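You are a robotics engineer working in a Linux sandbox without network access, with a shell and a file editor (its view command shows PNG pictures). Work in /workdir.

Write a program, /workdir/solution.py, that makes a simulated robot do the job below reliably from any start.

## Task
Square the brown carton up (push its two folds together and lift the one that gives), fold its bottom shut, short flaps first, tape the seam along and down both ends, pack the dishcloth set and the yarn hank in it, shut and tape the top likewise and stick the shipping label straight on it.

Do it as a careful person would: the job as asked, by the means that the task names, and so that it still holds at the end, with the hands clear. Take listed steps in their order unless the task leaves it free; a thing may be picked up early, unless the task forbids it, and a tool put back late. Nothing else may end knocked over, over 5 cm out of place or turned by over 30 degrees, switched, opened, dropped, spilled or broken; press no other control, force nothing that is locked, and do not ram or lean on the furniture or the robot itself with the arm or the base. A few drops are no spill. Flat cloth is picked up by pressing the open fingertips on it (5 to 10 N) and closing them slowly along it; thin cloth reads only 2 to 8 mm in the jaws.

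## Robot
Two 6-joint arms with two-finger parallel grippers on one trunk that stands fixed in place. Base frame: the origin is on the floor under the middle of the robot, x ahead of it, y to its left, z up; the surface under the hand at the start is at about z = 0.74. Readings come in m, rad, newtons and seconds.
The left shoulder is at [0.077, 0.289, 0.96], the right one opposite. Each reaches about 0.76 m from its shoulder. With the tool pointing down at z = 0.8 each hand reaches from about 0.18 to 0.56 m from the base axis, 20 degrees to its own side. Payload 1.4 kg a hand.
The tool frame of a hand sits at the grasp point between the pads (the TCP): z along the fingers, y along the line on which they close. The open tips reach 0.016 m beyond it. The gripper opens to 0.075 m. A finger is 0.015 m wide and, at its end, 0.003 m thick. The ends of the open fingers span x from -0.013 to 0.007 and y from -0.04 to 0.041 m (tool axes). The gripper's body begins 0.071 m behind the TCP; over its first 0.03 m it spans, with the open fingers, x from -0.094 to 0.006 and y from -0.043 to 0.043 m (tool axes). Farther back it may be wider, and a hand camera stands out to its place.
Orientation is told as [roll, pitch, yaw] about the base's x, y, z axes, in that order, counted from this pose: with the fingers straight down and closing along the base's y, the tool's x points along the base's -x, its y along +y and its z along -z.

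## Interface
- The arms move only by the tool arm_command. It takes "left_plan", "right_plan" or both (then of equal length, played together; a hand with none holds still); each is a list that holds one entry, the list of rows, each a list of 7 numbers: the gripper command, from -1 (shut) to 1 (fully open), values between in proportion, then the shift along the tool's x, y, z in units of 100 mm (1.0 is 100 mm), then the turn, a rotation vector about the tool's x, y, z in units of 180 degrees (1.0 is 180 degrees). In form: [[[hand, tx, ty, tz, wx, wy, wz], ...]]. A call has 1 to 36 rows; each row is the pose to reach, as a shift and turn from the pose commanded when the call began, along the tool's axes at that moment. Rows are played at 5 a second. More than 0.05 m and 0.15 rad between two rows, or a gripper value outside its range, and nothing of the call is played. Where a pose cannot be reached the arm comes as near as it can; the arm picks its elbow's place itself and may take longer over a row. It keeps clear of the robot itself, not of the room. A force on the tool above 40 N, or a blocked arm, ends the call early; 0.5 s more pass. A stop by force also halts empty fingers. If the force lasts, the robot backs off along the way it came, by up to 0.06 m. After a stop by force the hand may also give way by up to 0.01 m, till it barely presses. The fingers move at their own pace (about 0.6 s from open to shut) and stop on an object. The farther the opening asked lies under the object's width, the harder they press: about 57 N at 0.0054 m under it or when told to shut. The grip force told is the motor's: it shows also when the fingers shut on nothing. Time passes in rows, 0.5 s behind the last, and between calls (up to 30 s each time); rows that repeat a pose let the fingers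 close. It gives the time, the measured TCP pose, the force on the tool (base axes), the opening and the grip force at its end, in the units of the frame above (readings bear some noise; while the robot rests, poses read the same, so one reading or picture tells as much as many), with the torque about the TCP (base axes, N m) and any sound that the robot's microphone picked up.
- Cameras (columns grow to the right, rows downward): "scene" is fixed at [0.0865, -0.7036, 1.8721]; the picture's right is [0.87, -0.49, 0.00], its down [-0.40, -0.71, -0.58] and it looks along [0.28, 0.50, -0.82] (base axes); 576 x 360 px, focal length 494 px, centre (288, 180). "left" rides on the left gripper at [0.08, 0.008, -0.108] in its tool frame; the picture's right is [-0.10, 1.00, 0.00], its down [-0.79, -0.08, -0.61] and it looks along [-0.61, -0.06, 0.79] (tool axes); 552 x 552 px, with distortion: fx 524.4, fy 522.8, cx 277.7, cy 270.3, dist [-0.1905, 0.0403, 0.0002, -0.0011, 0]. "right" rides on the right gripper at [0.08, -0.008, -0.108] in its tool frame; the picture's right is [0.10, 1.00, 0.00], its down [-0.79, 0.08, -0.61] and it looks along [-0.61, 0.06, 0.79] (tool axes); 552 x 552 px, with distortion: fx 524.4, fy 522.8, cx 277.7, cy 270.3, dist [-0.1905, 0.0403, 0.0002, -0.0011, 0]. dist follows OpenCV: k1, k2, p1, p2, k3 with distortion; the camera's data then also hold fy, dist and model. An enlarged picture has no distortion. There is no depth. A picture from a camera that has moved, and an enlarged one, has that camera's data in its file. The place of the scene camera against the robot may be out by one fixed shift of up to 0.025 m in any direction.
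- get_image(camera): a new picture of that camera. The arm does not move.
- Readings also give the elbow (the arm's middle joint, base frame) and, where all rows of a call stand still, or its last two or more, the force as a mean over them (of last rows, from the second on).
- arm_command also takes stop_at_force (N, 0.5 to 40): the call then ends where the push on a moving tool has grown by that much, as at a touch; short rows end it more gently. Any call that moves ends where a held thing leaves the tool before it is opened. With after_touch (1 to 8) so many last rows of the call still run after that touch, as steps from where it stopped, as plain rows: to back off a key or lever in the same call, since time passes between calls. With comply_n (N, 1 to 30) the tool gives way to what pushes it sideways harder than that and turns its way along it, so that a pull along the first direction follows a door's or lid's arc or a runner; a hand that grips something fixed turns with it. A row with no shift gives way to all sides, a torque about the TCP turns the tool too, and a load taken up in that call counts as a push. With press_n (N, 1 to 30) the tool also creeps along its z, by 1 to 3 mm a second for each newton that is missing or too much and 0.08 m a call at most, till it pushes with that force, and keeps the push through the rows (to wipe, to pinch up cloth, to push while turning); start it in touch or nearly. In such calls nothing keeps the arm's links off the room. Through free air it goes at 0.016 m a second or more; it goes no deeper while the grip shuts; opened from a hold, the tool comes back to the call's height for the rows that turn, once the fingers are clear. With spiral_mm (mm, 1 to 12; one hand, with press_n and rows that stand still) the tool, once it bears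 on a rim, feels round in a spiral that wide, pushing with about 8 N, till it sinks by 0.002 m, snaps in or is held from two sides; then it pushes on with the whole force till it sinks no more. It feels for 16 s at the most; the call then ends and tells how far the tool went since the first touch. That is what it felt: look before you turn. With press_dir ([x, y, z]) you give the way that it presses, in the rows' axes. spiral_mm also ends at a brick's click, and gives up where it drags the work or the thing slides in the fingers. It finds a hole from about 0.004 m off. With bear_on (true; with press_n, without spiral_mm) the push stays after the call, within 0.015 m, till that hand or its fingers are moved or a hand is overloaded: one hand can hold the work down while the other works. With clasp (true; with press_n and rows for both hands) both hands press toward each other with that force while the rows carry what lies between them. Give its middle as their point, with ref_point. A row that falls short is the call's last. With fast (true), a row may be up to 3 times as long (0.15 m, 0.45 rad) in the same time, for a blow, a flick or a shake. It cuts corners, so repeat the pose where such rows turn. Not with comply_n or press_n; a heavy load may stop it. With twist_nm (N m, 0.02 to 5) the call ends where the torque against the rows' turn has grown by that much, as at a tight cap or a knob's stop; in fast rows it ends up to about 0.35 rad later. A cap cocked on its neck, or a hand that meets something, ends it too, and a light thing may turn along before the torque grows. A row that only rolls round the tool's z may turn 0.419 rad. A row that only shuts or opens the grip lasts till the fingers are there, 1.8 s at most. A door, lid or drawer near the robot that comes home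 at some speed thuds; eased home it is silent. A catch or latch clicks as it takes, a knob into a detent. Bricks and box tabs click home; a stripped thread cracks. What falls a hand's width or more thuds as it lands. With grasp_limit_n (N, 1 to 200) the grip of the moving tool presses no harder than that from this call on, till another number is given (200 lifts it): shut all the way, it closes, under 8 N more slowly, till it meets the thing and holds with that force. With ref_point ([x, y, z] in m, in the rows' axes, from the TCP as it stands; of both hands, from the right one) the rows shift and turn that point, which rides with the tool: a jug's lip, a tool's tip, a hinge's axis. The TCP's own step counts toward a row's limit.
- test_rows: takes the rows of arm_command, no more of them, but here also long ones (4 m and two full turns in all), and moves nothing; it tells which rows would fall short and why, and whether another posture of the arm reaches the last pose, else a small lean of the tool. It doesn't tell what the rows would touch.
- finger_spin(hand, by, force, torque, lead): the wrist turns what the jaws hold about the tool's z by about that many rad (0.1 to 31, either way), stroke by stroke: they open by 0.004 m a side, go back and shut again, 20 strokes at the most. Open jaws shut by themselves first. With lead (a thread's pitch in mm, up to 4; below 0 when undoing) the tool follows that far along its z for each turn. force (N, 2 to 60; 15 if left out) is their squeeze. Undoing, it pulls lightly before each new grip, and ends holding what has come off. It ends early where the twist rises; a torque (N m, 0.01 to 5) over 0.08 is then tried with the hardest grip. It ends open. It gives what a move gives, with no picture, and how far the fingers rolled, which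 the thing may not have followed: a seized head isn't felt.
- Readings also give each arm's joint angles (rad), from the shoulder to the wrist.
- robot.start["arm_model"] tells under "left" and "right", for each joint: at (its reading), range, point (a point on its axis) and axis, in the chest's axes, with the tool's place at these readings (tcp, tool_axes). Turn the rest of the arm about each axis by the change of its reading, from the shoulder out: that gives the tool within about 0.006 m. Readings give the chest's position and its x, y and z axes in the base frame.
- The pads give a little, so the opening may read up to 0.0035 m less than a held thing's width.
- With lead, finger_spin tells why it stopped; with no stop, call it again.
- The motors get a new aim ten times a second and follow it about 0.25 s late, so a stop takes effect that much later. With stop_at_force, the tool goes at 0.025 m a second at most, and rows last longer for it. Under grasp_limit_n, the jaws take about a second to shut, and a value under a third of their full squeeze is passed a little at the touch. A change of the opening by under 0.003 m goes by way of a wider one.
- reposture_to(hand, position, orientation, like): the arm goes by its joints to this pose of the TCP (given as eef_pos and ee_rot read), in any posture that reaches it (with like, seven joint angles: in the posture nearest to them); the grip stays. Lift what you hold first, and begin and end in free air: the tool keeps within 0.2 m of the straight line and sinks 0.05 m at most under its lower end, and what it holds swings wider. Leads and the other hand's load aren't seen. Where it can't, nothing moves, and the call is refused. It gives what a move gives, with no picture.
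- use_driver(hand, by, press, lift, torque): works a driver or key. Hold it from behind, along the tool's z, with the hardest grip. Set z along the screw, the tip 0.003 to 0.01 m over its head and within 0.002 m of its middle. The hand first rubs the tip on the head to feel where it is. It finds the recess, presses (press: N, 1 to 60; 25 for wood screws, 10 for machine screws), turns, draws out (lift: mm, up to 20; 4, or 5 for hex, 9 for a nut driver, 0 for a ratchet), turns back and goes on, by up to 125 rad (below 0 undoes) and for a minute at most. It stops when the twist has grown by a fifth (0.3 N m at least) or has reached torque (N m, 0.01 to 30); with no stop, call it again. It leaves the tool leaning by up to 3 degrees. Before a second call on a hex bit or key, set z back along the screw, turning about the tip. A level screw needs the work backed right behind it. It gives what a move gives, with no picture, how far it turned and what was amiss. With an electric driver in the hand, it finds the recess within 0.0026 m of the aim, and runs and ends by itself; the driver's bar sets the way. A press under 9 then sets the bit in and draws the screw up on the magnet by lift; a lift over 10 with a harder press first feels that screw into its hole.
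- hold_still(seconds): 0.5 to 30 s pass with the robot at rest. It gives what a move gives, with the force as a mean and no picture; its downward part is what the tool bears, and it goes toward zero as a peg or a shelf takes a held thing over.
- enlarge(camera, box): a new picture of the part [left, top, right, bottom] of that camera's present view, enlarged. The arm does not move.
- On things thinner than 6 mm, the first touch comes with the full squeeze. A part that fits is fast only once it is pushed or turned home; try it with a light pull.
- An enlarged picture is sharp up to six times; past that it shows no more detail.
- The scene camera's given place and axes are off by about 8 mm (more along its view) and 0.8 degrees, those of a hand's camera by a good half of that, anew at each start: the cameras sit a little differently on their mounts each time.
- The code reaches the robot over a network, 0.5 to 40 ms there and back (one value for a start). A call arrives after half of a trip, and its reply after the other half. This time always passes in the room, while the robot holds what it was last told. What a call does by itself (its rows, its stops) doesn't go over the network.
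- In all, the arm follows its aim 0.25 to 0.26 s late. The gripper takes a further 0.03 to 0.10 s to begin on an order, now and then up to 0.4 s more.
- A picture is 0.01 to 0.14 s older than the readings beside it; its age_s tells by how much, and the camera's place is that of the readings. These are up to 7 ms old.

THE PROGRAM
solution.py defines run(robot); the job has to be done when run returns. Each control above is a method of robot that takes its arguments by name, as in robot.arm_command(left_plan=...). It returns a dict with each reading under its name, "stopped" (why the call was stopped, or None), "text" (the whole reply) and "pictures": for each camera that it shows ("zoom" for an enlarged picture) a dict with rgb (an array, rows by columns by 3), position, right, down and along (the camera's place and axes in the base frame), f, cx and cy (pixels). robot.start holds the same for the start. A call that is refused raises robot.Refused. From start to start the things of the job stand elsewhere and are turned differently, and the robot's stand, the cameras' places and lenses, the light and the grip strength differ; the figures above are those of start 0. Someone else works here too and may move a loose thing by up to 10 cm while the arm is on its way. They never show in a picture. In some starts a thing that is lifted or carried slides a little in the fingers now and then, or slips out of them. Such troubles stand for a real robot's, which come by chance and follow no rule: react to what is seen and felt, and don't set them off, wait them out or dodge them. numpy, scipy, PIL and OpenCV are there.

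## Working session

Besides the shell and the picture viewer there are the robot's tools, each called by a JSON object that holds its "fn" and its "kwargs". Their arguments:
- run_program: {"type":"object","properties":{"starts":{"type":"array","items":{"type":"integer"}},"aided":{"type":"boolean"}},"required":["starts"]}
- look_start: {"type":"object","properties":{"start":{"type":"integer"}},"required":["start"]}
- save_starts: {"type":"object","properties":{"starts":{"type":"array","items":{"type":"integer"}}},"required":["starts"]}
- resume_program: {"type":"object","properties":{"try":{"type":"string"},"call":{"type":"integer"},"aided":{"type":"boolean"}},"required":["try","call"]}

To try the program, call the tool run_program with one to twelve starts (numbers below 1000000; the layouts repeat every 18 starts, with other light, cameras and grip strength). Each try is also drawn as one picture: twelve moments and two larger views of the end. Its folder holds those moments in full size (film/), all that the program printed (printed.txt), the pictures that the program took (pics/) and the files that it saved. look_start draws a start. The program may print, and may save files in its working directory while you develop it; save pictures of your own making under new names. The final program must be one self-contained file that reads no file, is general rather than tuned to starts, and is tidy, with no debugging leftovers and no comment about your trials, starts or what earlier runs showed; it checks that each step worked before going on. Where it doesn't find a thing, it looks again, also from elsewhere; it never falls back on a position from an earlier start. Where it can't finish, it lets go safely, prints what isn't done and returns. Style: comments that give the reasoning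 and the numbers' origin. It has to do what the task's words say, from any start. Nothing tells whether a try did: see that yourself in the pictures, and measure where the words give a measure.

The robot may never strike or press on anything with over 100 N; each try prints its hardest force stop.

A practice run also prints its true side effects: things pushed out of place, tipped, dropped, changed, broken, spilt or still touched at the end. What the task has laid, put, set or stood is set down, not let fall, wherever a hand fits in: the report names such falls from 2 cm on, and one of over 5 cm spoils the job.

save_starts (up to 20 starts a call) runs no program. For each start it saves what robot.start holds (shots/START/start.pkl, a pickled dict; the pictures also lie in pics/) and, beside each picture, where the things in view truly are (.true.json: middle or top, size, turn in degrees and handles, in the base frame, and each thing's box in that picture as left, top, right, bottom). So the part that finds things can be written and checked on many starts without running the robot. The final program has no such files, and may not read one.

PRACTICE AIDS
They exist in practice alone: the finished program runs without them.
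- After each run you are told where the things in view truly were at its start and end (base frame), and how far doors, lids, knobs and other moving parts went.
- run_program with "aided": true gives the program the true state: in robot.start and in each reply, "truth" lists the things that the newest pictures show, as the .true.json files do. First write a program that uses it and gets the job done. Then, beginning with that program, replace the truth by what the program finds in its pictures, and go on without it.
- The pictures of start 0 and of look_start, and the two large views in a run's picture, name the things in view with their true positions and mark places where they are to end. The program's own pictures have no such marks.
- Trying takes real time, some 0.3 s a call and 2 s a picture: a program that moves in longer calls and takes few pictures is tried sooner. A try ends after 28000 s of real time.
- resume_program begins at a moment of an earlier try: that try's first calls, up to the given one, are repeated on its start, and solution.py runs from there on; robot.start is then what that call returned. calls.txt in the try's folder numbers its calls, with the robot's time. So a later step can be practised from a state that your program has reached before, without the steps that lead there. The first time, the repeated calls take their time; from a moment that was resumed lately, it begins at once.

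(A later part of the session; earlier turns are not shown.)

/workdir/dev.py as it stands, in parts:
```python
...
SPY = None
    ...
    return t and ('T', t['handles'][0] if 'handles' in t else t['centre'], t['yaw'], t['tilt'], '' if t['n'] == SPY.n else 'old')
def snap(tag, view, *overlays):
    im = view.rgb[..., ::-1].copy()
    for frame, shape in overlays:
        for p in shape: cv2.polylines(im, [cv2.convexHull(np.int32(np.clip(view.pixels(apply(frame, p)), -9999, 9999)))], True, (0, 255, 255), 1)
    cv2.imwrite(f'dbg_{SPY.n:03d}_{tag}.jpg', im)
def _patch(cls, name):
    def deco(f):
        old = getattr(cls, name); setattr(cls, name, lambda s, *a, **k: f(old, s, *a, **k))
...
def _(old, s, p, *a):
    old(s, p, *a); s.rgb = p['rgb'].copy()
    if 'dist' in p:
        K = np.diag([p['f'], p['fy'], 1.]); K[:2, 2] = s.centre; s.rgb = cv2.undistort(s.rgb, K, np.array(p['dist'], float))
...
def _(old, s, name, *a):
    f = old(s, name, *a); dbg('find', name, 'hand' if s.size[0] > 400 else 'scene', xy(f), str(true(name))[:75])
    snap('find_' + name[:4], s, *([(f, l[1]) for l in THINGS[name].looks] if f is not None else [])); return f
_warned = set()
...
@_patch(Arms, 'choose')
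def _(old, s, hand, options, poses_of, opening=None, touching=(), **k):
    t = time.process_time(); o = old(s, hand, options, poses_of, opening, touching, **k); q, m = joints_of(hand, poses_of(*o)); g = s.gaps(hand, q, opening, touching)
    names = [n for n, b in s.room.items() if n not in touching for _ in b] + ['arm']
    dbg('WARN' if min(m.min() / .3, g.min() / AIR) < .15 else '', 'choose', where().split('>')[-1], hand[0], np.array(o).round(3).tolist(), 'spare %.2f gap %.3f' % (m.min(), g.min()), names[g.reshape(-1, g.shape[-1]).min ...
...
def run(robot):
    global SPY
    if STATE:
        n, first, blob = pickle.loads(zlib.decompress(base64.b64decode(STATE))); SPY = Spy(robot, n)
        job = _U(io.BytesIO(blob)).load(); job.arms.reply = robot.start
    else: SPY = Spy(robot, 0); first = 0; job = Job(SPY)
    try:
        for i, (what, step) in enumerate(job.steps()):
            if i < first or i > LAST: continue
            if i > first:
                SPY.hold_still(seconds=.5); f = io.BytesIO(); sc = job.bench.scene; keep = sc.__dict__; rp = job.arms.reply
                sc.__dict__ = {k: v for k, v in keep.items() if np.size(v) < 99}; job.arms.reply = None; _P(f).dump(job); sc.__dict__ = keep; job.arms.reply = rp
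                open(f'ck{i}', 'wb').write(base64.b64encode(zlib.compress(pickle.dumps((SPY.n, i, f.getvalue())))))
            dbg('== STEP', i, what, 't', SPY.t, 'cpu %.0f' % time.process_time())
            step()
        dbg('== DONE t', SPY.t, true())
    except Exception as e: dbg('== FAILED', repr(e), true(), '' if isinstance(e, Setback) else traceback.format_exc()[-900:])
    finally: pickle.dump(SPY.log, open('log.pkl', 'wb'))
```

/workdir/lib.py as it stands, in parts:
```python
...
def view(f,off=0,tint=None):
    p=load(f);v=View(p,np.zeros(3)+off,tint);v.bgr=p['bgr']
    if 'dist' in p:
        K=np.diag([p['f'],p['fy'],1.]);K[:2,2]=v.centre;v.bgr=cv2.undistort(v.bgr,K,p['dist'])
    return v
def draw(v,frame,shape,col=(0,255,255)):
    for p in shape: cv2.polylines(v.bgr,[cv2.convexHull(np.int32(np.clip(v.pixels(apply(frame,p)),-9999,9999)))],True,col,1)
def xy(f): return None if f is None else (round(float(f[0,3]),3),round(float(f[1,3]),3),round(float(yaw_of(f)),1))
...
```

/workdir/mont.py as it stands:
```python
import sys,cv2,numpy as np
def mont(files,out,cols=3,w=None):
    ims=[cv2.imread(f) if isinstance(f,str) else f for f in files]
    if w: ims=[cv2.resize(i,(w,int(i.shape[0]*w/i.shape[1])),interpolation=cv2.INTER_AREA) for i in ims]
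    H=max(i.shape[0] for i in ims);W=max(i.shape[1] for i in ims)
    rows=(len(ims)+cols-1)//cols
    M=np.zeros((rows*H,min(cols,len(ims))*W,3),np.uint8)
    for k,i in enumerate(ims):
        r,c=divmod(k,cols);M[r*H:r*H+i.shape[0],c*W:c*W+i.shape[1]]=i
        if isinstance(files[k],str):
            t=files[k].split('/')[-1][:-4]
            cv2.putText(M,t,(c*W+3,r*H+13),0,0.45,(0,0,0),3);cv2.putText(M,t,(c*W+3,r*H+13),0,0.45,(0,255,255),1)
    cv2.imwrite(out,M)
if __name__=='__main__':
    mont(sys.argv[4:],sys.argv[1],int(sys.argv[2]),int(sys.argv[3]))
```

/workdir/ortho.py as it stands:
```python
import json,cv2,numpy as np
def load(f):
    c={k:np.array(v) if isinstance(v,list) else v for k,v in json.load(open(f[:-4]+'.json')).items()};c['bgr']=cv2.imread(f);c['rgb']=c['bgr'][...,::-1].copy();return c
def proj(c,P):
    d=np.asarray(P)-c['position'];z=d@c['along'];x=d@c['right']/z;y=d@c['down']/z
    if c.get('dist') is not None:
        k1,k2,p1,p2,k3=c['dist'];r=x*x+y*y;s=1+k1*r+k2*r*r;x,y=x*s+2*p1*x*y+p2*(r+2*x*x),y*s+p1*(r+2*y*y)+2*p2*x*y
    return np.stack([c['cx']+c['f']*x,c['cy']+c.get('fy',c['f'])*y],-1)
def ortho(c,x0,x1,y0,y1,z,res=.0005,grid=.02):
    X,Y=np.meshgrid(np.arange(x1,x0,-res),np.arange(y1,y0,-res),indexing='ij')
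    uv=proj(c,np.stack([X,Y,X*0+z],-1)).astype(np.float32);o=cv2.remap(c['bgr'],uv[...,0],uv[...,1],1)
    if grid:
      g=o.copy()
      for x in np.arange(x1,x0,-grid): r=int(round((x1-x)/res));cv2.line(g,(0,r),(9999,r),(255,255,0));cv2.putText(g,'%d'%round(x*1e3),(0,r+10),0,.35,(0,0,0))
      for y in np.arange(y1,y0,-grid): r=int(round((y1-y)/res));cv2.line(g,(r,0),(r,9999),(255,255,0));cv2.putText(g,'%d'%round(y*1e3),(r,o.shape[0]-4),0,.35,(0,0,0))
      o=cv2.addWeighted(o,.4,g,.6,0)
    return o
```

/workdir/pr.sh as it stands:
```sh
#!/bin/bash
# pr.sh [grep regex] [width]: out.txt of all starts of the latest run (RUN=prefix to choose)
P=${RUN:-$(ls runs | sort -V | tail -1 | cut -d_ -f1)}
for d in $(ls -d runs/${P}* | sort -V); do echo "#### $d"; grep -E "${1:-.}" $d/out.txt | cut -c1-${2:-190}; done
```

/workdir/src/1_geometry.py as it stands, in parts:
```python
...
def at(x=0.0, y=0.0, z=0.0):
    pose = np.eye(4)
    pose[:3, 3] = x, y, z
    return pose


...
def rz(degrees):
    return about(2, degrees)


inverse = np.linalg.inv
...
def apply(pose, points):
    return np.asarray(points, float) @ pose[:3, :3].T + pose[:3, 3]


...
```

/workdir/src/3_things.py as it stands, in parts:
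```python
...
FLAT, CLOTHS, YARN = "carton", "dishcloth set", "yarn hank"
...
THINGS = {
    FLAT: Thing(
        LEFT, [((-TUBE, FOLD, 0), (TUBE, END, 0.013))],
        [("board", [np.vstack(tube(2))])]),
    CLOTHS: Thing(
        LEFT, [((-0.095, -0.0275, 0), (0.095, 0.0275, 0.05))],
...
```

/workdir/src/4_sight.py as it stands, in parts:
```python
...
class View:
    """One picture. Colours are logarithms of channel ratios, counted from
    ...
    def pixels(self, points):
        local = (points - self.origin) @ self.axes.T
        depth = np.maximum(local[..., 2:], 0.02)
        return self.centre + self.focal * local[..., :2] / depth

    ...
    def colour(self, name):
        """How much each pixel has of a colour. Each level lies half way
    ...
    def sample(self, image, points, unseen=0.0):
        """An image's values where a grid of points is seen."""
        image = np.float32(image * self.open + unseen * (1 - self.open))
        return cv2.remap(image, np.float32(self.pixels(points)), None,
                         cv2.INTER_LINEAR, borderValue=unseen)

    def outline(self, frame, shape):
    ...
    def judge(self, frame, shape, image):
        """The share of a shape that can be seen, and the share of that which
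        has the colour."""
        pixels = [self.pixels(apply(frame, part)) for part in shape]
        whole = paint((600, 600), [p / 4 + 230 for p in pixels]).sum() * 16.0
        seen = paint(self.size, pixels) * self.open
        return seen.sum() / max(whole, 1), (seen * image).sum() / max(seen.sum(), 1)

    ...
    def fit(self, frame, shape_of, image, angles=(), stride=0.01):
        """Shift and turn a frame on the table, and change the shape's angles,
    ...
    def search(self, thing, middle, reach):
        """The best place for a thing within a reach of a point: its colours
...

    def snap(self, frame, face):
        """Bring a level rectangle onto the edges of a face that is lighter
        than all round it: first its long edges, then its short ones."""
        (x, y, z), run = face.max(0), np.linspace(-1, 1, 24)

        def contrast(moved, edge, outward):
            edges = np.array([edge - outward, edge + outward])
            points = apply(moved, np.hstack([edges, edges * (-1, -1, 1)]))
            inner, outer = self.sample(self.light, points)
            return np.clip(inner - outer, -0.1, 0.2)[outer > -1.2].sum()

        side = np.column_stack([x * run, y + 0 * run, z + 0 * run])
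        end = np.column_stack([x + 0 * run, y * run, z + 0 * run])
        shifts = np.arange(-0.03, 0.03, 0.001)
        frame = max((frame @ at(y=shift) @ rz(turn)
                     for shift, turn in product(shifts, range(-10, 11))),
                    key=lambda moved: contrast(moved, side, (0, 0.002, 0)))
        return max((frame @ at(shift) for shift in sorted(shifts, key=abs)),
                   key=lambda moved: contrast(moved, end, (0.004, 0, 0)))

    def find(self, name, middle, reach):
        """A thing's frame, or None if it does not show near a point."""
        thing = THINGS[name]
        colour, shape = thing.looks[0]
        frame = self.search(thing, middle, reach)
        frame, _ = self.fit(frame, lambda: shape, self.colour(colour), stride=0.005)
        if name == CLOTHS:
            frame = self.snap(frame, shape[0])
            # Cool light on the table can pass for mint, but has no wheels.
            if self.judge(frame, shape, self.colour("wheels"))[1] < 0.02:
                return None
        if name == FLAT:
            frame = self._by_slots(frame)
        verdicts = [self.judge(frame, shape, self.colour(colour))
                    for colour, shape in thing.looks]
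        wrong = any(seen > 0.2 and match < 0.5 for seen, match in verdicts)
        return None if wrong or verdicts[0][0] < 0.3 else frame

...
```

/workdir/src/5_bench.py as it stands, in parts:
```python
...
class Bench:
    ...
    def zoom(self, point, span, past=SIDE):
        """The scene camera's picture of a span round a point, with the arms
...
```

{"fn": "run_program", "kwargs": {"starts": [0,13], "aided": true}}

```text
start 0: the program ran to its end; ended at 52 s after 29 calls; force stops 0; side effects: none; picture: runs/041_start0/film.png
truly, at the start (base frame, m): brown carton middle [0.488, -0.075, 0.742], turned -70.0 degrees; dishcloth set middle [0.402, 0.171, 0.765], turned -100.0 degrees; brown carton inside top [0.446, -0.09, 0.818], turned -70.0 degrees; yarn hank middle [0.6, 0.201, 0.766], turned -78.0 degrees; shipping label middle [0.603, -0.386, 0.815], turned -78.0 degrees; brown carton front bottom flap middle [0.404, -0.104, 0.742], turned to 0.0 degrees (shut 90.0, open 0.0); brown carton back bottom flap middle [0.454, -0.246, 0.751], turned to 0.0 degrees (shut 90.0, open 0.0); brown carton left bottom flap middle [0.396, -0.07, 0.748], turned to 0.0 degrees (shut 90.0, open 0.0); brown carton back wall middle [0.538, -0.216, 0.751], turned to 178.0 degrees (shut 90.0, open 0.0); brown carton left wall middle [0.476, -0.042, 0.748], turned to 2.0 degrees (shut 90.0, open 0.0); brown carton front top flap middle [0.571, -0.045, 0.742], turned to 0.0 degrees (shut 90.0, open 0.0); brown carton left top flap middle [0.556, -0.013, 0.748], turned to 0.0 degrees (shut 90.0, open 0.0); brown carton back top flap middle [0.622, -0.186, 0.751], turned to 0.0 degrees (shut 90.0, open 0.0); label feeder middle [0.629, -0.38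, 0.777], turned -78.0 degrees; red tape gun middle [0.419, -0.508, 0.769], turned -74.0 degrees
truly, at the end (base frame, m): brown carton middle [0.488, -0.075, 0.742], turned -70.0 degrees; dishcloth set middle [0.402, 0.171, 0.765], turned -100.0 degrees; brown carton inside top [0.446, -0.09, 0.818], turned -70.0 degrees; yarn hank middle [0.6, 0.201, 0.766], turned -78.0 degrees; shipping label middle [0.603, -0.386, 0.815], turned -78.0 degrees; brown carton left bottom flap middle [0.396, -0.07, 0.748], turned to 0.0 degrees (shut 90.0, open 0.0); brown carton front bottom flap middle [0.404, -0.104, 0.742], turned to 0.0 degrees (shut 90.0, open 0.0); brown carton back bottom flap middle [0.454, -0.246, 0.751], turned to 0.0 degrees (shut 90.0, open 0.0); brown carton right bottom flap middle [0.47, -0.277, 0.744], turned to -0.0 degrees (shut 90.0, open 0.0); brown carton left wall middle [0.476, -0.042, 0.748], turned to 2.0 degrees (shut 90.0, open 0.0)
truly, parts that move: brown carton front bottom flap turns from 90 (shut) to 0 (open) degrees: 0 at the start, 0 to 0 on the way, 0 at the end; brown carton back bottom flap turns from 90 (shut) to 0 (open) degrees: 0 at the start, 0 to 0 on the way, 0 at the end; brown carton left bottom flap turns from 90 (shut) to 0 (open) degrees: 0 at the start, 0 to 0 on the way, 0 at the end; brown carton back wall turns from 90 (shut) to 0 (open) degrees: 178 at the start, 178 to 178 on the way, 178 at the end; brown carton left wall turns from 90 (shut) to 0 (open) degrees: 2 at the start, 2 to 2 on the way, 2 at the end; brown carton front top flap turns from 90 (shut) to 0 (open) degrees: 0 at the start, 0 to 0 on the way, 0 at the end; brown carton left top flap turns from 90 (shut) to 0 (open) degrees: 0 at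 the start, 0 to 0 on the way, 0 at the end; brown carton back top flap turns from 90 (shut) to 0 (open) degrees: 0 at the start, 0 to 0 on the way, 0 at the end

start 13: the program ran to its end; ended at 58 s after 30 calls; force stops 0; side effects: none; picture: runs/041_start13/film.png
truly, at the start (base frame, m): brown carton middle [0.51, 0.138, 0.742], turned -80.0 degrees; dishcloth set middle [0.47, 0.448, 0.765], turned -109.0 degrees; brown carton inside top [0.466, 0.13, 0.818], turned -80.0 degrees; yarn hank middle [0.689, 0.369, 0.766], turned -112.0 degrees; shipping label middle [0.699, -0.285, 0.815], turned -94.0 degrees; brown carton left bottom flap middle [0.42, 0.158, 0.748], turned to 0.0 degrees (shut 90.0, open 0.0); brown carton front bottom flap middle [0.423, 0.123, 0.742], turned to 0.0 degrees (shut 90.0, open 0.0); brown carton back bottom flap middle [0.449, -0.025, 0.751], turned to 0.0 degrees (shut 90.0, open 0.0); brown carton right bottom flap middle [0.458, -0.059, 0.744], turned to -0.0 degrees (shut 90.0, open 0.0); brown carton left wall middle [0.504, 0.173, 0.748], turned to 2.0 degrees (shut 90.0, open 0.0); brown carton back wall middle [0.536, -0.009, 0.751], turned to 178.0 degrees (shut 90.0, open 0.0); brown carton left top flap middle [0.588, 0.187, 0.748], turned to 0.0 degrees (shut 90.0, open 0.0); brown carton front top flap middle [0.598, 0.154, 0.742], turned to 0.0 degrees (shut 90.0, open 0.0); brown carton back top flap middle [0.624, 0.006, 0.751], turned to 0.0 degrees (shut 90.0, open 0.0)
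truly, at the end (base frame, m): brown carton middle [0.51, 0.138, 0.742], turned -80.0 degrees; dishcloth set middle [0.47, 0.448, 0.765], turned -109.0 degrees; brown carton inside top [0.466, 0.13, 0.818], turned -80.0 degrees; yarn hank middle [0.689, 0.369, 0.766], turned -112.0 degrees; shipping label middle [0.699, -0.285, 0.815], turned -94.0 degrees; brown carton back bottom flap middle [0.449, -0.025, 0.751], turned to 0.0 degrees (shut 90.0, open 0.0); brown carton right bottom flap middle [0.458, -0.059, 0.744], turned to -0.0 degrees (shut 90.0, open 0.0); brown carton left bottom flap middle [0.42, 0.158, 0.748], turned to 0.0 degrees (shut 90.0, open 0.0); brown carton back wall middle [0.536, -0.009, 0.751], turned to 178.0 degrees (shut 90.0, open 0.0); brown carton right wall middle [0.542, -0.044, 0.744], turned to 2.0 degrees (shut 90.0, open 0.0); brown carton front bottom flap middle [0.423, 0.123, 0.742], turned to 0.0 degrees (shut 90.0, open 0.0); brown carton left wall middle [0.504, 0.173, 0.748], turned to 2.0 degrees (shut 90.0, open 0.0); brown carton left top flap middle [0.588, 0.187, 0.748], turned to 0.0 degrees (shut 90.0, open 0.0)
truly, parts that move: brown carton left bottom flap turns from 90 (shut) to 0 (open) degrees: 0 at the start, 0 to 0 on the way, 0 at the end; brown carton front bottom flap turns from 90 (shut) to 0 (open) degrees: 0 at the start, 0 to 0 on the way, 0 at the end; brown carton back bottom flap turns from 90 (shut) to 0 (open) degrees: 0 at the start, 0 to 0 on the way, 0 at the end; brown carton right bottom flap turns from 90 (shut) to 0 (open) degrees: -0 at the start, -0 to -0 on the way, -0 at the end; brown carton left wall turns from 90 (shut) to 0 (open) degrees: 2 at the start, 2 to 2 on the way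, 2 at the end; brown carton back wall turns from 90 (shut) to 0 (open) degrees: 178 at the start, 178 to 178 on the way, 178 at the end; brown carton left top flap turns from 90 (shut) to 0 (open) degrees: 0 at the start, 0 to 0 on the way, 0 at the end; brown carton front top flap turns from 90 (shut) to 0 (open) degrees: 0 at the start, 0 to 0 on the way, 0 at the end
```

```bash
cd /workdir && ./pr.sh
```

```text
#### runs/041_start0
[0] == STEP 0 finding the things t 0.0 cpu 1
[5] find carton scene (0.478, -0.028, 19.8) T mid None fw [0.488, -0.075, 0.742] -70.0 t0 wall 2/- b[0, -, 0, -] t[0, -
[6]  choose _align_cameras:983 l [-45, 35, -45] spare 0.44 gap 0.018 robot 0.0s
[11]  choose _align_cameras:983 r [-45, 35, 90] spare 1.03 gap 0.027 robot 0.1s
[16] misses [array([ 0.02 , -0.043, -0.019]), array([ 0.012, -0.023, -0.009])] {'scene': array([ 0.016, -0.033, -0.014]), 'left': array([-0.002,  0.002, -0.001]), 'right': array([-0.004,  0.
[19] find carton scene (0.489, -0.067, 20.0) T mid None fw [0.488, -0.075, 0.742] -70.0 t0 wall -/- b[-, -, -, -] t[-, -
[20] find dishcloth set scene (0.4, 0.14, 78.8) ('T', [0.402, 0.171, 0.765], -100.0, 0, '')
[21] find dishcloth set scene (0.401, 0.142, 78.7) ('T', [0.402, 0.171, 0.765], -100.0, 0, '')
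[22] find yarn hank scene (0.603, 0.205, 100.9) ('T', [0.6, 0.201, 0.766], -78.0, 0, '')
[23] find yarn hank scene (0.603, 0.204, 100.9) ('T', [0.6, 0.201, 0.766], -78.0, 0, '')
[25] find tape gun scene (0.38, -0.425, -76.0) ('T', [0.376, -0.423, 0.769], -74.0, 0, 'old')
[26] find tape gun scene (0.379, -0.427, -74.8) ('T', [0.376, -0.423, 0.769], -74.0, 0, 'old')
[27] find label scene (0.603, -0.382, 11.0) ('T', [0.603, -0.386, 0.815], -78.0, 0, '')
[28] find label scene (0.603, -0.384, 11.2) ('T', [0.603, -0.386, 0.815], -78.0, 0, '')
[28] edge 0.28 leaflet (0.756, -0.137, -2.9) walls -0.77 0.58
[29] == STEP 1 making room t 52.1 cpu 7
[29] spots (0.42, -0.02, -2.7) (0.415, 0.055, 0.0)
[29] == FAILED TypeError('_() takes from 5 to 7 positional arguments but 8 were given') T mid None fw [0.488, -0.075, 0.742] -70.0 t0 wall 2/- b[0, 0, 0, 0] t[-, -, -, -] 
  File "solution.py", line 1105, in take
    hold = self.line_up(name, grasp)
  File "solution.py", line 1089, in line_up
    frame, hold = bench.place[name], self._best_hold(name, grasp)
                                     ~~~~~~~~~~~~~~~^^^^^^^^^^^^^
  File "solution.py", line 1077, in _best_hold
    return self.arms.choose(THINGS[name].hand, grasp.holds, poses, grasp.opening,
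           ~~~~~~~~~~~~~~~~^^^^^^^^^^^^^^^^^^^^^^^^^^^^^^^^^^^^^^^^^^^^^^^^^^^^^^
                            (name, "table"), lambda cost, hold: cost)[1]
                            ^^^^^^^^^^^^^^^^^^^^^^^^^^^^^^^^^^^^^^^^^
  File "solution.py", line 1516, in <lambda>
    old = getattr(cls, name); setattr(cls, name, lambda s, *a, **k: f(old, s, *a, **k))
                                                                    ~^^^^^^^^^^^^^^^^^
TypeError: _() takes from 5 to 7 positional arguments but 8 were given
#### runs/041_start13
[0] == STEP 0 finding the things t 0.0 cpu 0
[3] find carton scene (0.5, 0.115, 12.3) T mid None fw [0.51, 0.138, 0.742] -80.0 t0 wall 2/- b[0, 0, 0, 0] t[0, -, 
[4]  choose _align_cameras:983 l [-45, 35, -45] spare 0.51 gap 0.030 carton 0.1s
[10]  choose _align_cameras:983 r [-45, 35, 90] spare 0.26 gap 0.012 robot 0.0s
[17] misses [array([0.005, 0.017, 0.011]), array([0.002, 0.023, 0.013])] {'scene': array([0.003, 0.02 , 0.012]), 'left': array([-0.   ,  0.001, -0.   ]), 'right': array([-0.002,  0.003, -0.0
[20] find carton scene (0.506, 0.139, 12.8) T mid None fw [0.51, 0.138, 0.742] -80.0 t0 wall 2/- b[0, -, 0, -] t[0, -, 
[21] find dishcloth set scene (0.45, 0.409, 72.6) ('T', [0.47, 0.448, 0.765], -109.0, 0, '')
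[22] find dishcloth set scene (0.45, 0.409, 73.4) ('T', [0.47, 0.448, 0.765], -109.0, 0, '')
[23] find yarn hank scene (0.684, 0.375, 69.8) ('T', [0.689, 0.369, 0.766], -112.0, 0, '')
[24] find yarn hank scene (0.685, 0.373, 69.2) ('T', [0.689, 0.369, 0.766], -112.0, 0, '')
[26] find tape gun scene (0.549, -0.245, -98.7) None
[27] find tape gun scene (0.548, -0.247, -97.5) None
[28] find label scene (0.709, -0.284, -2.8) ('T', [0.699, -0.285, 0.815], -94.0, 0, '')
[29] find label scene (0.711, -0.284, -2.9) ('T', [0.699, -0.285, 0.815], -94.0, 0, '')
[29] edge 0.32 leaflet (0.777, 0.066, 11.3) walls -0.55 0.71
[30] == STEP 1 making room t 57.7 cpu 10
[30] spots (0.44, -0.02, -2.6) (0.445, 0.1, 0.0)
[30] == FAILED TypeError('_() takes from 5 to 7 positional arguments but 8 were given') T mid (0.523, 0.064, 0.746, 9.9) fw [0.51, 0.138, 0.742] -80.0 t0 wall 2/2 b[0, 0, 0, 0] t[0, -, -, -]
  File "solution.py", line 1105, in take
    hold = self.line_up(name, grasp)
  File "solution.py", line 1089, in line_up
    frame, hold = bench.place[name], self._best_hold(name, grasp)
                                     ~~~~~~~~~~~~~~~^^^^^^^^^^^^^
  File "solution.py", line 1077, in _best_hold
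    return self.arms.choose(THINGS[name].hand, grasp.holds, poses, grasp.opening,
           ~~~~~~~~~~~~~~~~^^^^^^^^^^^^^^^^^^^^^^^^^^^^^^^^^^^^^^^^^^^^^^^^^^^^^^
                            (name, "table"), lambda cost, hold: cost)[1]
                            ^^^^^^^^^^^^^^^^^^^^^^^^^^^^^^^^^^^^^^^^^
  File "solution.py", line 1516, in <lambda>
    old = getattr(cls, name); setattr(cls, name, lambda s, *a, **k: f(old, s, *a, **k))
                                                                    ~^^^^^^^^^^^^^^^^^
TypeError: _() takes from 5 to 7 positional arguments but 8 were given
```

```bash
cd /workdir && sed -i 's/def _(old, s, hand, options, poses_of, opening=None, touching=(), \*\*k):/def _(old, s, hand, options, poses_of, opening=None, touching=(), *a, **k):/; s/o = old(s, hand, options, poses_of, opening, touching, \*\*k)/o = old(s, hand, options, poses_of, opening, touching, *a, **k)/; s/np.array(o).round(3).tolist(), .spare/[round(float(v), 3) if np.ndim(v) == 0 else xy(v) for v in o], '"'"'spare/' dev.py && rm -f v/a.png && python3 mont.py v/a.png 3 480 runs/041_start0/dbg_*tip.jpg runs/041_start0/dbg_021* runs/041_start13/dbg_022* runs/041_start13/dbg_0{08,09,13,14,15}*tip.jpg 2>&1 | tail -1; ls runs/041_start13
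```

```text
AttributeError: 'NoneType' object has no attribute 'shape'
calls.txt
ck1
dbg_003_find_cart.jpg
dbg_008_tip.jpg
dbg_009_tip.jpg
dbg_014_tip.jpg
dbg_015_tip.jpg
dbg_020_find_cart.jpg
dbg_021_find_dish.jpg
dbg_022_find_dish.jpg
dbg_023_find_yarn.jpg
dbg_024_find_yarn.jpg
dbg_026_find_tape.jpg
dbg_027_find_tape.jpg
dbg_028_find_labe.jpg
dbg_029_find_labe.jpg
film
film.png
log.pkl
out.txt
pics
printed.txt
solution.py
```

```bash
cd /workdir && rm -f v/a.png && ls runs/041_start0/dbg_*tip.jpg; python3 mont.py v/a.png 3 520 $(ls runs/041_start0/dbg_*tip.jpg | sed -n '1p;3p') runs/041_start0/dbg_021*  runs/041_start13/dbg_0{08,14}*tip.jpg runs/041_start13/dbg_022*
```

```text
runs/041_start0/dbg_009_tip.jpg
runs/041_start0/dbg_010_tip.jpg
runs/041_start0/dbg_014_tip.jpg
runs/041_start0/dbg_015_tip.jpg
```

View /workdir/v/a.png

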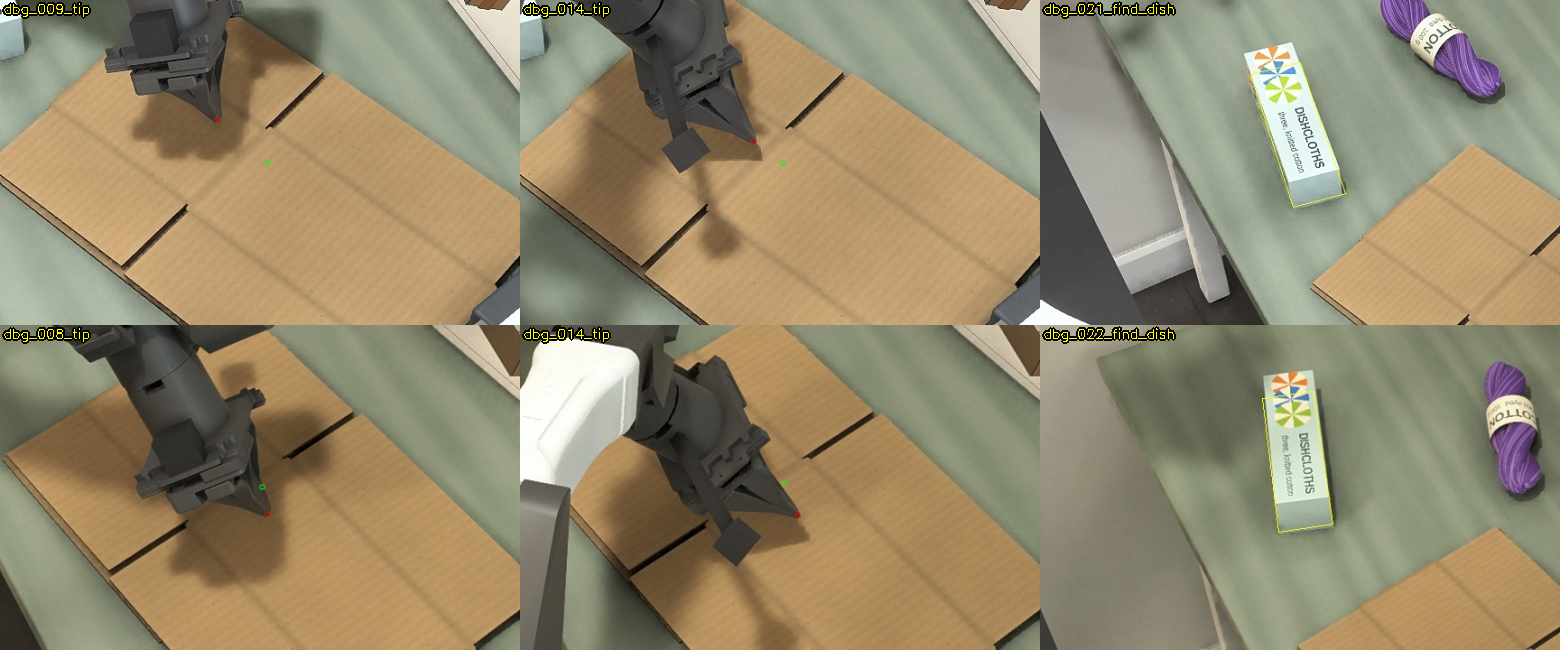

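```bash
cd /workdir && python3 - <<'E'
p='src/4_sight.py';s=open(p).read()
a=s.index("    def snap(self");b=s.index("    def find(self")
s=s[:a]+'''    def snap(self, frame, top):
        """Bring a box onto the edges in its picture: first the long ones, then
        the short ones. Its top is lighter than all round it; the sides that
        face the camera also show a lower edge."""
        (x, y, z), run = top.max(0), np.linspace(-1, 1, 24)

        def step(frame, edge, outward):
            points = apply(frame, [edge - outward, edge + outward])
            inner, outer = self.sample(self.light, points)
            return (inner - outer)[outer > -1.2]

        def contrast(frame, edge, outward):
            total = 0
            for half in (frame, frame @ rz(180)):
                total += np.clip(step(half, edge, outward), -0.1, 0.2).sum()
                if (apply(inverse(half), self.origin) - edge[0]) @ outward > 0:
                    total += np.minimum(abs(step(half, edge * (1, 1, 0), outward)), 0.1).sum()
            return total

        side = np.column_stack([x * run, y + 0 * run, z + 0 * run])
        end = np.column_stack([x + 0 * run, y * run, z + 0 * run])
        shifts = sorted(np.arange(-0.045, 0.045, 0.0015), key=abs)
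        frame = max((frame @ at(y=shift) @ rz(turn)
                     for shift, turn in product(shifts, range(-10, 11))),
                    key=lambda moved: contrast(moved, side, (0, 0.002, 0)))
        return max((frame @ at(1.3 * shift) for shift in shifts),
                   key=lambda moved: contrast(moved, end, (0.004, 0, 0)))

'''+s[b:]
s=s.replace('''        image = np.float32(image * self.open + unseen * (1 - self.open))
        return cv2.remap(image, np.float32(self.pixels(points)), None,
                         cv2.INTER_LINEAR, borderValue=unseen)
''','''        pixels = np.float32(self.pixels(points))
        values, seen = (cv2.remap(np.asarray(layer, np.float32), pixels, None,
                                  cv2.INTER_LINEAR) for layer in (image, self.open))
        return values * seen + unseen * (1 - seen)
''')
open(p,'w').write(s)
E
cat > /tmp/t2.py <<'E'
import sys;sys.path.insert(0,'/workdir')
from lib import *
import time
for f,off,tr in [('runs/041_start0/pics/*21*zoom.png',( 0.016,-0.033,-0.014),(.402,.171)),('runs/041_start13/pics/*22*zoom.png',(.003,.02,.012),(.47,.448))]:
    for g in glob.glob(f):
        v=view(g,np.array(off));t=time.time();print(g,xy(v.find(CLOTHS,np.r_[tr,0],.1)),tr,time.time()-t)
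E
ls runs/041_start0/pics | head -50 | tr '\n' ' '; python3 /tmp/t2.py
```

```text
000_left.json 000_left.png 000_right.json 000_right.png 000_scene.json 000_scene.png 006_zoom.json 006_zoom.png 007_zoom.json 007_zoom.png 011_zoom.json 011_zoom.png 012_left.json 012_left.png 018_zoom.json 018_zoom.png 019_right.json 019_right.png 023_scene.json 023_scene.png 024_zoom.json 024_zoom.png 025_zoom.json 025_zoom.png 026_zoom.json 026_zoom.png 027_zoom.json 027_zoom.png 028_zoom.json 028_zoom.png 031_zoom.json 031_zoom.png 032_zoom.json 032_zoom.png 033_zoom.json 033_zoom.png 034_zoom.json 034_zoom.png 
```

```bash
cd /workdir && df -h . | tail -1; nproc; python3 - <<'E'
s=open('dev.py').read()
s=s.replace("old(s, p, *a); s.rgb = p['rgb'].copy()","old(s, p, *a); s.rgb = p['rgb'].copy(); s.args = (p, np.copy(a[0]), a[1])")
s=s.replace("""    cv2.imwrite(f'dbg_{SPY.n:03d}_{tag}.jpg', im)
""","""    cv2.imwrite(f'dbg_{SPY.n:03d}_{tag}.jpg', im)
    pickle.dump(dict(args=view.args, open=view.open > 0, extra=extra, truth=SPY.truth, n=SPY.n, reply=[l[3] for l in SPY.log if 'left_eef_pos' in l[3]][-1], frames=[o[0] for o in overlays]), open(f'dbg_{SPY.n:03d}_{tag}.pkl', 'wb'))
""")
s=s.replace("def snap(tag, view, *overlays):","def snap(tag, view, *overlays, extra=None):")
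s=s.replace("if f is not None else [])); return f","if f is not None else []), extra=(name, *a)); return f")
s=s.replace("if np.size(v) < 99}","if k != 'args' and np.size(v) < 99}")
open('dev.py','w').write(s)
s=open('lib.py').read()
s+='''def pview(f):
    d=pickle.load(open(f,'rb'));p=d['args'][0];v=View(*d['args']);v.open=np.float32(d['open']);v.bgr=p['rgb'][...,::-1].copy();v.d=d
    if 'dist' in p:
        K=np.diag([p['f'],p['fy'],1.]);K[:2,2]=v.centre;v.bgr=cv2.undistort(v.bgr,K,np.array(p['dist'],float))
    v.rgb=v.bgr[...,::-1].copy();return v
def dbg(*a,**k): pass
snap=true=dbg
'''
open('lib.py','w').write(s)
E
sed -i 's/\*21\*zoom/026_zoom/; s/\*22\*zoom/02[678]_zoom/' /tmp/t2.py; python3 /tmp/t2.py; python3 build.py 4
```

```text
/dev/vda        252G  1.9G   80G   3% /
2
runs/041_start0/pics/026_zoom.png (0.408, 0.175, 78.4) (0.402, 0.171) 0.900792121887207
runs/041_start13/pics/027_zoom.png (0.462, 0.444, 72.3) (0.47, 0.448) 0.8437318801879883
runs/041_start13/pics/028_zoom.png (0.46, 0.444, 72.6) (0.47, 0.448) 0.991041898727417
runs/041_start13/pics/026_zoom.png (0.462, 0.444, 72.4) (0.47, 0.448) 0.8296027183532715
```

{"fn": "run_program", "kwargs": {"starts": [0,13], "aided": true}}

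```text
start 0: the program ran to its end; ended at 103 s after 59 calls; force stops 0; side effects: none; picture: runs/042_start0/film.png
truly, at the start (base frame, m): brown carton middle [0.488, -0.075, 0.742], turned -70.0 degrees; dishcloth set middle [0.402, 0.171, 0.765], turned -100.0 degrees; brown carton inside top [0.446, -0.09, 0.818], turned -70.0 degrees; yarn hank middle [0.6, 0.201, 0.766], turned -78.0 degrees; shipping label middle [0.603, -0.386, 0.815], turned -78.0 degrees; brown carton front bottom flap middle [0.404, -0.104, 0.742], turned to 0.0 degrees (shut 90.0, open 0.0); brown carton back bottom flap middle [0.454, -0.246, 0.751], turned to 0.0 degrees (shut 90.0, open 0.0); brown carton left bottom flap middle [0.396, -0.07, 0.748], turned to 0.0 degrees (shut 90.0, open 0.0); brown carton back wall middle [0.538, -0.216, 0.751], turned to 178.0 degrees (shut 90.0, open 0.0); brown carton left wall middle [0.476, -0.042, 0.748], turned to 2.0 degrees (shut 90.0, open 0.0); brown carton front top flap middle [0.571, -0.045, 0.742], turned to 0.0 degrees (shut 90.0, open 0.0); brown carton left top flap middle [0.556, -0.013, 0.748], turned to 0.0 degrees (shut 90.0, open 0.0); brown carton back top flap middle [0.622, -0.186, 0.751], turned to 0.0 degrees (shut 90.0, open 0.0); label feeder middle [0.629, -0.38, 0.777], turned -78.0 degrees; red tape gun middle [0.419, -0.508, 0.769], turned -74.0 degrees
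truly, at the end (base frame, m): brown carton middle [0.488, -0.075, 0.742], turned -70.0 degrees; dishcloth set middle [0.402, 0.171, 0.765], turned -100.0 degrees; brown carton inside top [0.446, -0.09, 0.818], turned -70.0 degrees; yarn hank middle [0.6, 0.201, 0.766], turned -78.0 degrees; shipping label middle [0.603, -0.386, 0.815], turned -78.0 degrees; brown carton left bottom flap middle [0.396, -0.07, 0.748], turned to 0.0 degrees (shut 90.0, open 0.0); brown carton front bottom flap middle [0.404, -0.104, 0.742], turned to 0.0 degrees (shut 90.0, open 0.0); brown carton back bottom flap middle [0.454, -0.246, 0.751], turned to 0.0 degrees (shut 90.0, open 0.0); brown carton right bottom flap middle [0.47, -0.277, 0.744], turned to -0.0 degrees (shut 90.0, open 0.0); brown carton left wall middle [0.476, -0.042, 0.748], turned to 2.0 degrees (shut 90.0, open 0.0)
truly, parts that move: brown carton front bottom flap turns from 90 (shut) to 0 (open) degrees: 0 at the start, 0 to 0 on the way, 0 at the end; brown carton back bottom flap turns from 90 (shut) to 0 (open) degrees: 0 at the start, 0 to 0 on the way, 0 at the end; brown carton left bottom flap turns from 90 (shut) to 0 (open) degrees: 0 at the start, 0 to 0 on the way, 0 at the end; brown carton back wall turns from 90 (shut) to 0 (open) degrees: 178 at the start, 178 to 178 on the way, 178 at the end; brown carton left wall turns from 90 (shut) to 0 (open) degrees: 2 at the start, 2 to 2 on the way, 2 at the end; brown carton front top flap turns from 90 (shut) to 0 (open) degrees: 0 at the start, 0 to 0 on the way, 0 at the end; brown carton left top flap turns from 90 (shut) to 0 (open) degrees: 0 at the start, 0 to 0 on the way, 0 at the end; brown carton back top flap turns from 90 (shut) to 0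 (open) degrees: 0 at the start, 0 to 0 on the way, 0 at the end

start 13: the program ran to its end; ended at 114 s after 60 calls; force stops 0; side effects: none; picture: runs/042_start13/film.png
truly, at the start (base frame, m): brown carton middle [0.51, 0.138, 0.742], turned -80.0 degrees; dishcloth set middle [0.47, 0.448, 0.765], turned -109.0 degrees; brown carton inside top [0.466, 0.13, 0.818], turned -80.0 degrees; yarn hank middle [0.689, 0.369, 0.766], turned -112.0 degrees; shipping label middle [0.699, -0.285, 0.815], turned -94.0 degrees; brown carton left bottom flap middle [0.42, 0.158, 0.748], turned to 0.0 degrees (shut 90.0, open 0.0); brown carton front bottom flap middle [0.423, 0.123, 0.742], turned to 0.0 degrees (shut 90.0, open 0.0); brown carton back bottom flap middle [0.449, -0.025, 0.751], turned to 0.0 degrees (shut 90.0, open 0.0); brown carton right bottom flap middle [0.458, -0.059, 0.744], turned to -0.0 degrees (shut 90.0, open 0.0); brown carton left wall middle [0.504, 0.173, 0.748], turned to 2.0 degrees (shut 90.0, open 0.0); brown carton back wall middle [0.536, -0.009, 0.751], turned to 178.0 degrees (shut 90.0, open 0.0); brown carton left top flap middle [0.588, 0.187, 0.748], turned to 0.0 degrees (shut 90.0, open 0.0); brown carton front top flap middle [0.598, 0.154, 0.742], turned to 0.0 degrees (shut 90.0, open 0.0); brown carton back top flap middle [0.624, 0.006, 0.751], turned to 0.0 degrees (shut 90.0, open 0.0)
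truly, at the end (base frame, m): brown carton middle [0.51, 0.138, 0.742], turned -80.0 degrees; dishcloth set middle [0.47, 0.448, 0.765], turned -109.0 degrees; brown carton inside top [0.466, 0.13, 0.818], turned -80.0 degrees; yarn hank middle [0.689, 0.369, 0.766], turned -112.0 degrees; shipping label middle [0.699, -0.285, 0.815], turned -94.0 degrees; brown carton back bottom flap middle [0.449, -0.025, 0.751], turned to 0.0 degrees (shut 90.0, open 0.0); brown carton right bottom flap middle [0.458, -0.059, 0.744], turned to -0.0 degrees (shut 90.0, open 0.0); brown carton left bottom flap middle [0.42, 0.158, 0.748], turned to 0.0 degrees (shut 90.0, open 0.0); brown carton back wall middle [0.536, -0.009, 0.751], turned to 178.0 degrees (shut 90.0, open 0.0); brown carton left wall middle [0.504, 0.173, 0.748], turned to 2.0 degrees (shut 90.0, open 0.0); brown carton front bottom flap middle [0.423, 0.123, 0.742], turned to 0.0 degrees (shut 90.0, open 0.0); brown carton left top flap middle [0.588, 0.187, 0.748], turned to 0.0 degrees (shut 90.0, open 0.0)
truly, parts that move: brown carton left bottom flap turns from 90 (shut) to 0 (open) degrees: 0 at the start, 0 to 0 on the way, 0 at the end; brown carton front bottom flap turns from 90 (shut) to 0 (open) degrees: 0 at the start, 0 to 0 on the way, 0 at the end; brown carton back bottom flap turns from 90 (shut) to 0 (open) degrees: 0 at the start, 0 to 0 on the way, 0 at the end; brown carton right bottom flap turns from 90 (shut) to 0 (open) degrees: -0 at the start, -0 to -0 on the way, -0 at the end; brown carton left wall turns from 90 (shut) to 0 (open) degrees: 2 at the start, 2 to 2 on the way, 2 at the end; brown carton back wall turns from 90 (shut) to 0 (open) degrees: 178 at the start, 178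 to 178 on the way, 178 at the end; brown carton left top flap turns from 90 (shut) to 0 (open) degrees: 0 at the start, 0 to 0 on the way, 0 at the end; brown carton front top flap turns from 90 (shut) to 0 (open) degrees: 0 at the start, 0 to 0 on the way, 0 at the end
```

```bash
cd /workdir && ./pr.sh . 170 | awk '/####/{p=0;print} /STEP 1/{p=1} p'
```

```text
#### runs/042_start0
[29] == STEP 1 making room t 52.7 cpu 8
[29] spots (0.42, -0.02, -2.7) (0.415, 0.055, 0.0)
[29]  choose _best_hold:1086 l [0.0, (0.0, 0.0, 180.0)] spare 0.46 gap 0.040 robot 0.1s
[31] find dishcloth set hand None ('T', [0.402, 0.171, 0.765], -100.0, 0, '')
[33] find dishcloth set scene (0.408, 0.177, 77.3) ('T', [0.402, 0.171, 0.765], -100.0, 0, '')
[34] find dishcloth set scene (0.409, 0.176, 78.4) ('T', [0.402, 0.171, 0.765], -100.0, 0, '')
[34]  choose _best_hold:1086 l [0.0, (0.0, 0.0, 180.0)] spare 0.47 gap 0.040 robot 0.1s
[36] find dishcloth set hand None ('T', [0.402, 0.171, 0.765], -100.0, 0, '')
[38] find dishcloth set scene (0.408, 0.175, 77.8) ('T', [0.402, 0.171, 0.765], -100.0, 0, '')
[39] find dishcloth set scene (0.408, 0.175, 78.4) ('T', [0.402, 0.171, 0.765], -100.0, 0, '')
[39]  choose _best_hold:1086 l [0.0, (0.0, 0.0, 180.0)] spare 0.46 gap 0.040 robot 0.1s
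[41] find dishcloth set hand None ('T', [0.402, 0.171, 0.765], -100.0, 0, '')
[43] find dishcloth set scene (0.408, 0.175, 77.7) ('T', [0.402, 0.171, 0.765], -100.0, 0, '')
[44] find dishcloth set scene (0.408, 0.174, 78.3) ('T', [0.402, 0.171, 0.765], -100.0, 0, '')
[44]  choose _best_hold:1086 l [0.0, (0.0, 0.0, 180.0)] spare 0.47 gap 0.040 robot 0.1s
[46] find dishcloth set hand None ('T', [0.402, 0.171, 0.765], -100.0, 0, '')
[48] find dishcloth set scene (0.407, 0.175, 77.9) ('T', [0.402, 0.171, 0.765], -100.0, 0, '')
[49] find dishcloth set scene (0.408, 0.175, 78.4) ('T', [0.402, 0.171, 0.765], -100.0, 0, '')
[49]  choose _best_hold:1086 l [0.0, (0.0, 0.0, 180.0)] spare 0.46 gap 0.040 robot 0.1s
[51] find dishcloth set hand None ('T', [0.402, 0.171, 0.765], -100.0, 0, '')
[53] find dishcloth set scene (0.408, 0.175, 77.7) ('T', [0.402, 0.171, 0.765], -100.0, 0, '')
[54] find dishcloth set scene (0.408, 0.175, 78.4) ('T', [0.402, 0.171, 0.765], -100.0, 0, '')
[54]  choose _best_hold:1086 l [0.0, (0.0, 0.0, 180.0)] spare 0.46 gap 0.040 robot 0.1s
[56] find dishcloth set hand None ('T', [0.402, 0.171, 0.765], -100.0, 0, '')
[58] find dishcloth set scene (0.407, 0.175, 77.8) ('T', [0.402, 0.171, 0.765], -100.0, 0, '')
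[59] find dishcloth set scene (0.407, 0.177, 78.4) ('T', [0.402, 0.171, 0.765], -100.0, 0, '')
[59] == FAILED Setback('the hand did not get over the dishcloth set') T mid None fw [0.488, -0.075, 0.742] -70.0 t0 wall 2/- b[0, -, 0, 0] t[-, -, -, -] 
#### runs/042_start13
[30] == STEP 1 making room t 58.5 cpu 11
[30] spots (0.44, -0.02, -2.6) (0.445, 0.1, 0.0)
[30]  choose _best_hold:1086 l [0.0, (0.0, 0.0, 180.0)] spare 0.47 gap 0.028 robot 0.0s
[32] find dishcloth set hand None ('T', [0.47, 0.448, 0.765], -109.0, 0, '')
[34] find dishcloth set scene (0.461, 0.444, 72.0) ('T', [0.47, 0.448, 0.765], -109.0, 0, '')
[35] find dishcloth set scene (0.462, 0.443, 72.3) ('T', [0.47, 0.448, 0.765], -109.0, 0, '')
[35]  choose _best_hold:1086 l [0.0, (0.0, 0.0, 180.0)] spare 0.47 gap 0.029 robot 0.0s
[37] find dishcloth set hand None ('T', [0.47, 0.448, 0.765], -109.0, 0, '')
[39] find dishcloth set scene (0.461, 0.445, 72.1) ('T', [0.47, 0.448, 0.765], -109.0, 0, '')
[40] find dishcloth set scene (0.462, 0.443, 72.2) ('T', [0.47, 0.448, 0.765], -109.0, 0, '')
[40]  choose _best_hold:1086 l [0.0, (0.0, 0.0, 180.0)] spare 0.47 gap 0.029 robot 0.0s
[42] find dishcloth set hand None ('T', [0.47, 0.448, 0.765], -109.0, 0, '')
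[44] find dishcloth set scene (0.46, 0.444, 72.2) ('T', [0.47, 0.448, 0.765], -109.0, 0, '')
[45] find dishcloth set scene (0.462, 0.443, 72.3) ('T', [0.47, 0.448, 0.765], -109.0, 0, '')
[45]  choose _best_hold:1086 l [0.0, (0.0, 0.0, 180.0)] spare 0.47 gap 0.029 robot 0.1s
[47] find dishcloth set hand None ('T', [0.47, 0.448, 0.765], -109.0, 0, '')
[49] find dishcloth set scene (0.46, 0.444, 72.2) ('T', [0.47, 0.448, 0.765], -109.0, 0, '')
[50] find dishcloth set scene (0.462, 0.442, 71.3) ('T', [0.47, 0.448, 0.765], -109.0, 0, '')
[50]  choose _best_hold:1086 l [0.0, (0.0, 0.0, 180.0)] spare 0.47 gap 0.028 robot 0.1s
[52] find dishcloth set hand None ('T', [0.47, 0.448, 0.765], -109.0, 0, '')
[54] find dishcloth set scene (0.461, 0.444, 72.1) ('T', [0.47, 0.448, 0.765], -109.0, 0, '')
[55] find dishcloth set scene (0.462, 0.443, 72.3) ('T', [0.47, 0.448, 0.765], -109.0, 0, '')
[55]  choose _best_hold:1086 l [0.0, (0.0, 0.0, 180.0)] spare 0.47 gap 0.029 robot 0.0s
[57] find dishcloth set hand None ('T', [0.47, 0.448, 0.765], -109.0, 0, '')
[59] find dishcloth set scene (0.46, 0.444, 72.1) ('T', [0.47, 0.448, 0.765], -109.0, 0, '')
[60] find dishcloth set scene (0.462, 0.442, 72.3) ('T', [0.47, 0.448, 0.765], -109.0, 0, '')
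[60] == FAILED Setback('the hand did not get over the dishcloth set') T mid None fw [0.51, 0.138, 0.742] -80.0 t0 wall 2/- b[0, -, 0, 0] t[0, -, -, -] 
```

```bash
cd /workdir && cat > /tmp/t2.py <<'E'
import sys;sys.path.insert(0,'/workdir')
from lib import *
ims=[]
for f in sys.argv[1:]:
    v=pview(f);name,mid,reach=v.d['extra'];th=THINGS[name];col,sh=th.looks[0]
    f0=v.search(th,mid,reach);f1,_=v.fit(f0,lambda:sh,v.colour(col),stride=.005);f2=v.snap(f1,sh[0]) if name==CLOTHS else f1
    print(xy(f0),xy(f1),xy(f2),np.array([v.judge(f2,s,v.colour(c)) for c,s in th.looks]).ravel(),v.judge(f2,sh,v.colour('wheels')),v.tint,v.d['args'][2],xy(v.find(name,mid,reach)))
    draw(v,f1,sh,(0,0,255));draw(v,f2,sh);ims+=[v.bgr,cv2.cvtColor(np.uint8(255*v.colour(col)),8)]
cv2.imwrite('v/a.png',np.hstack([cv2.resize(i,(380,380)) for i in ims]))
E
python3 /tmp/t2.py runs/042_start0/dbg_031*.pkl runs/042_start13/dbg_032*.pkl
```

```text
(0.408, 0.171, 80.0) (0.403, 0.14, 79.6) (0.394, 0.114, 77.6) [0.145 0.466] (np.float64(0.14541757452708726), np.float32(0.11370988)) [-0.09   0.127  5.158] [-0.072  0.118  5.167] None
(0.458, 0.424, 72.0) (0.446, 0.402, 68.7) (0.439, 0.382, 69.7) [0.134 0.941] (np.float64(0.13448729863692688), np.float32(0.11896973)) [-0.134  0.116  5.058] [-0.129  0.09   5.206] None
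```

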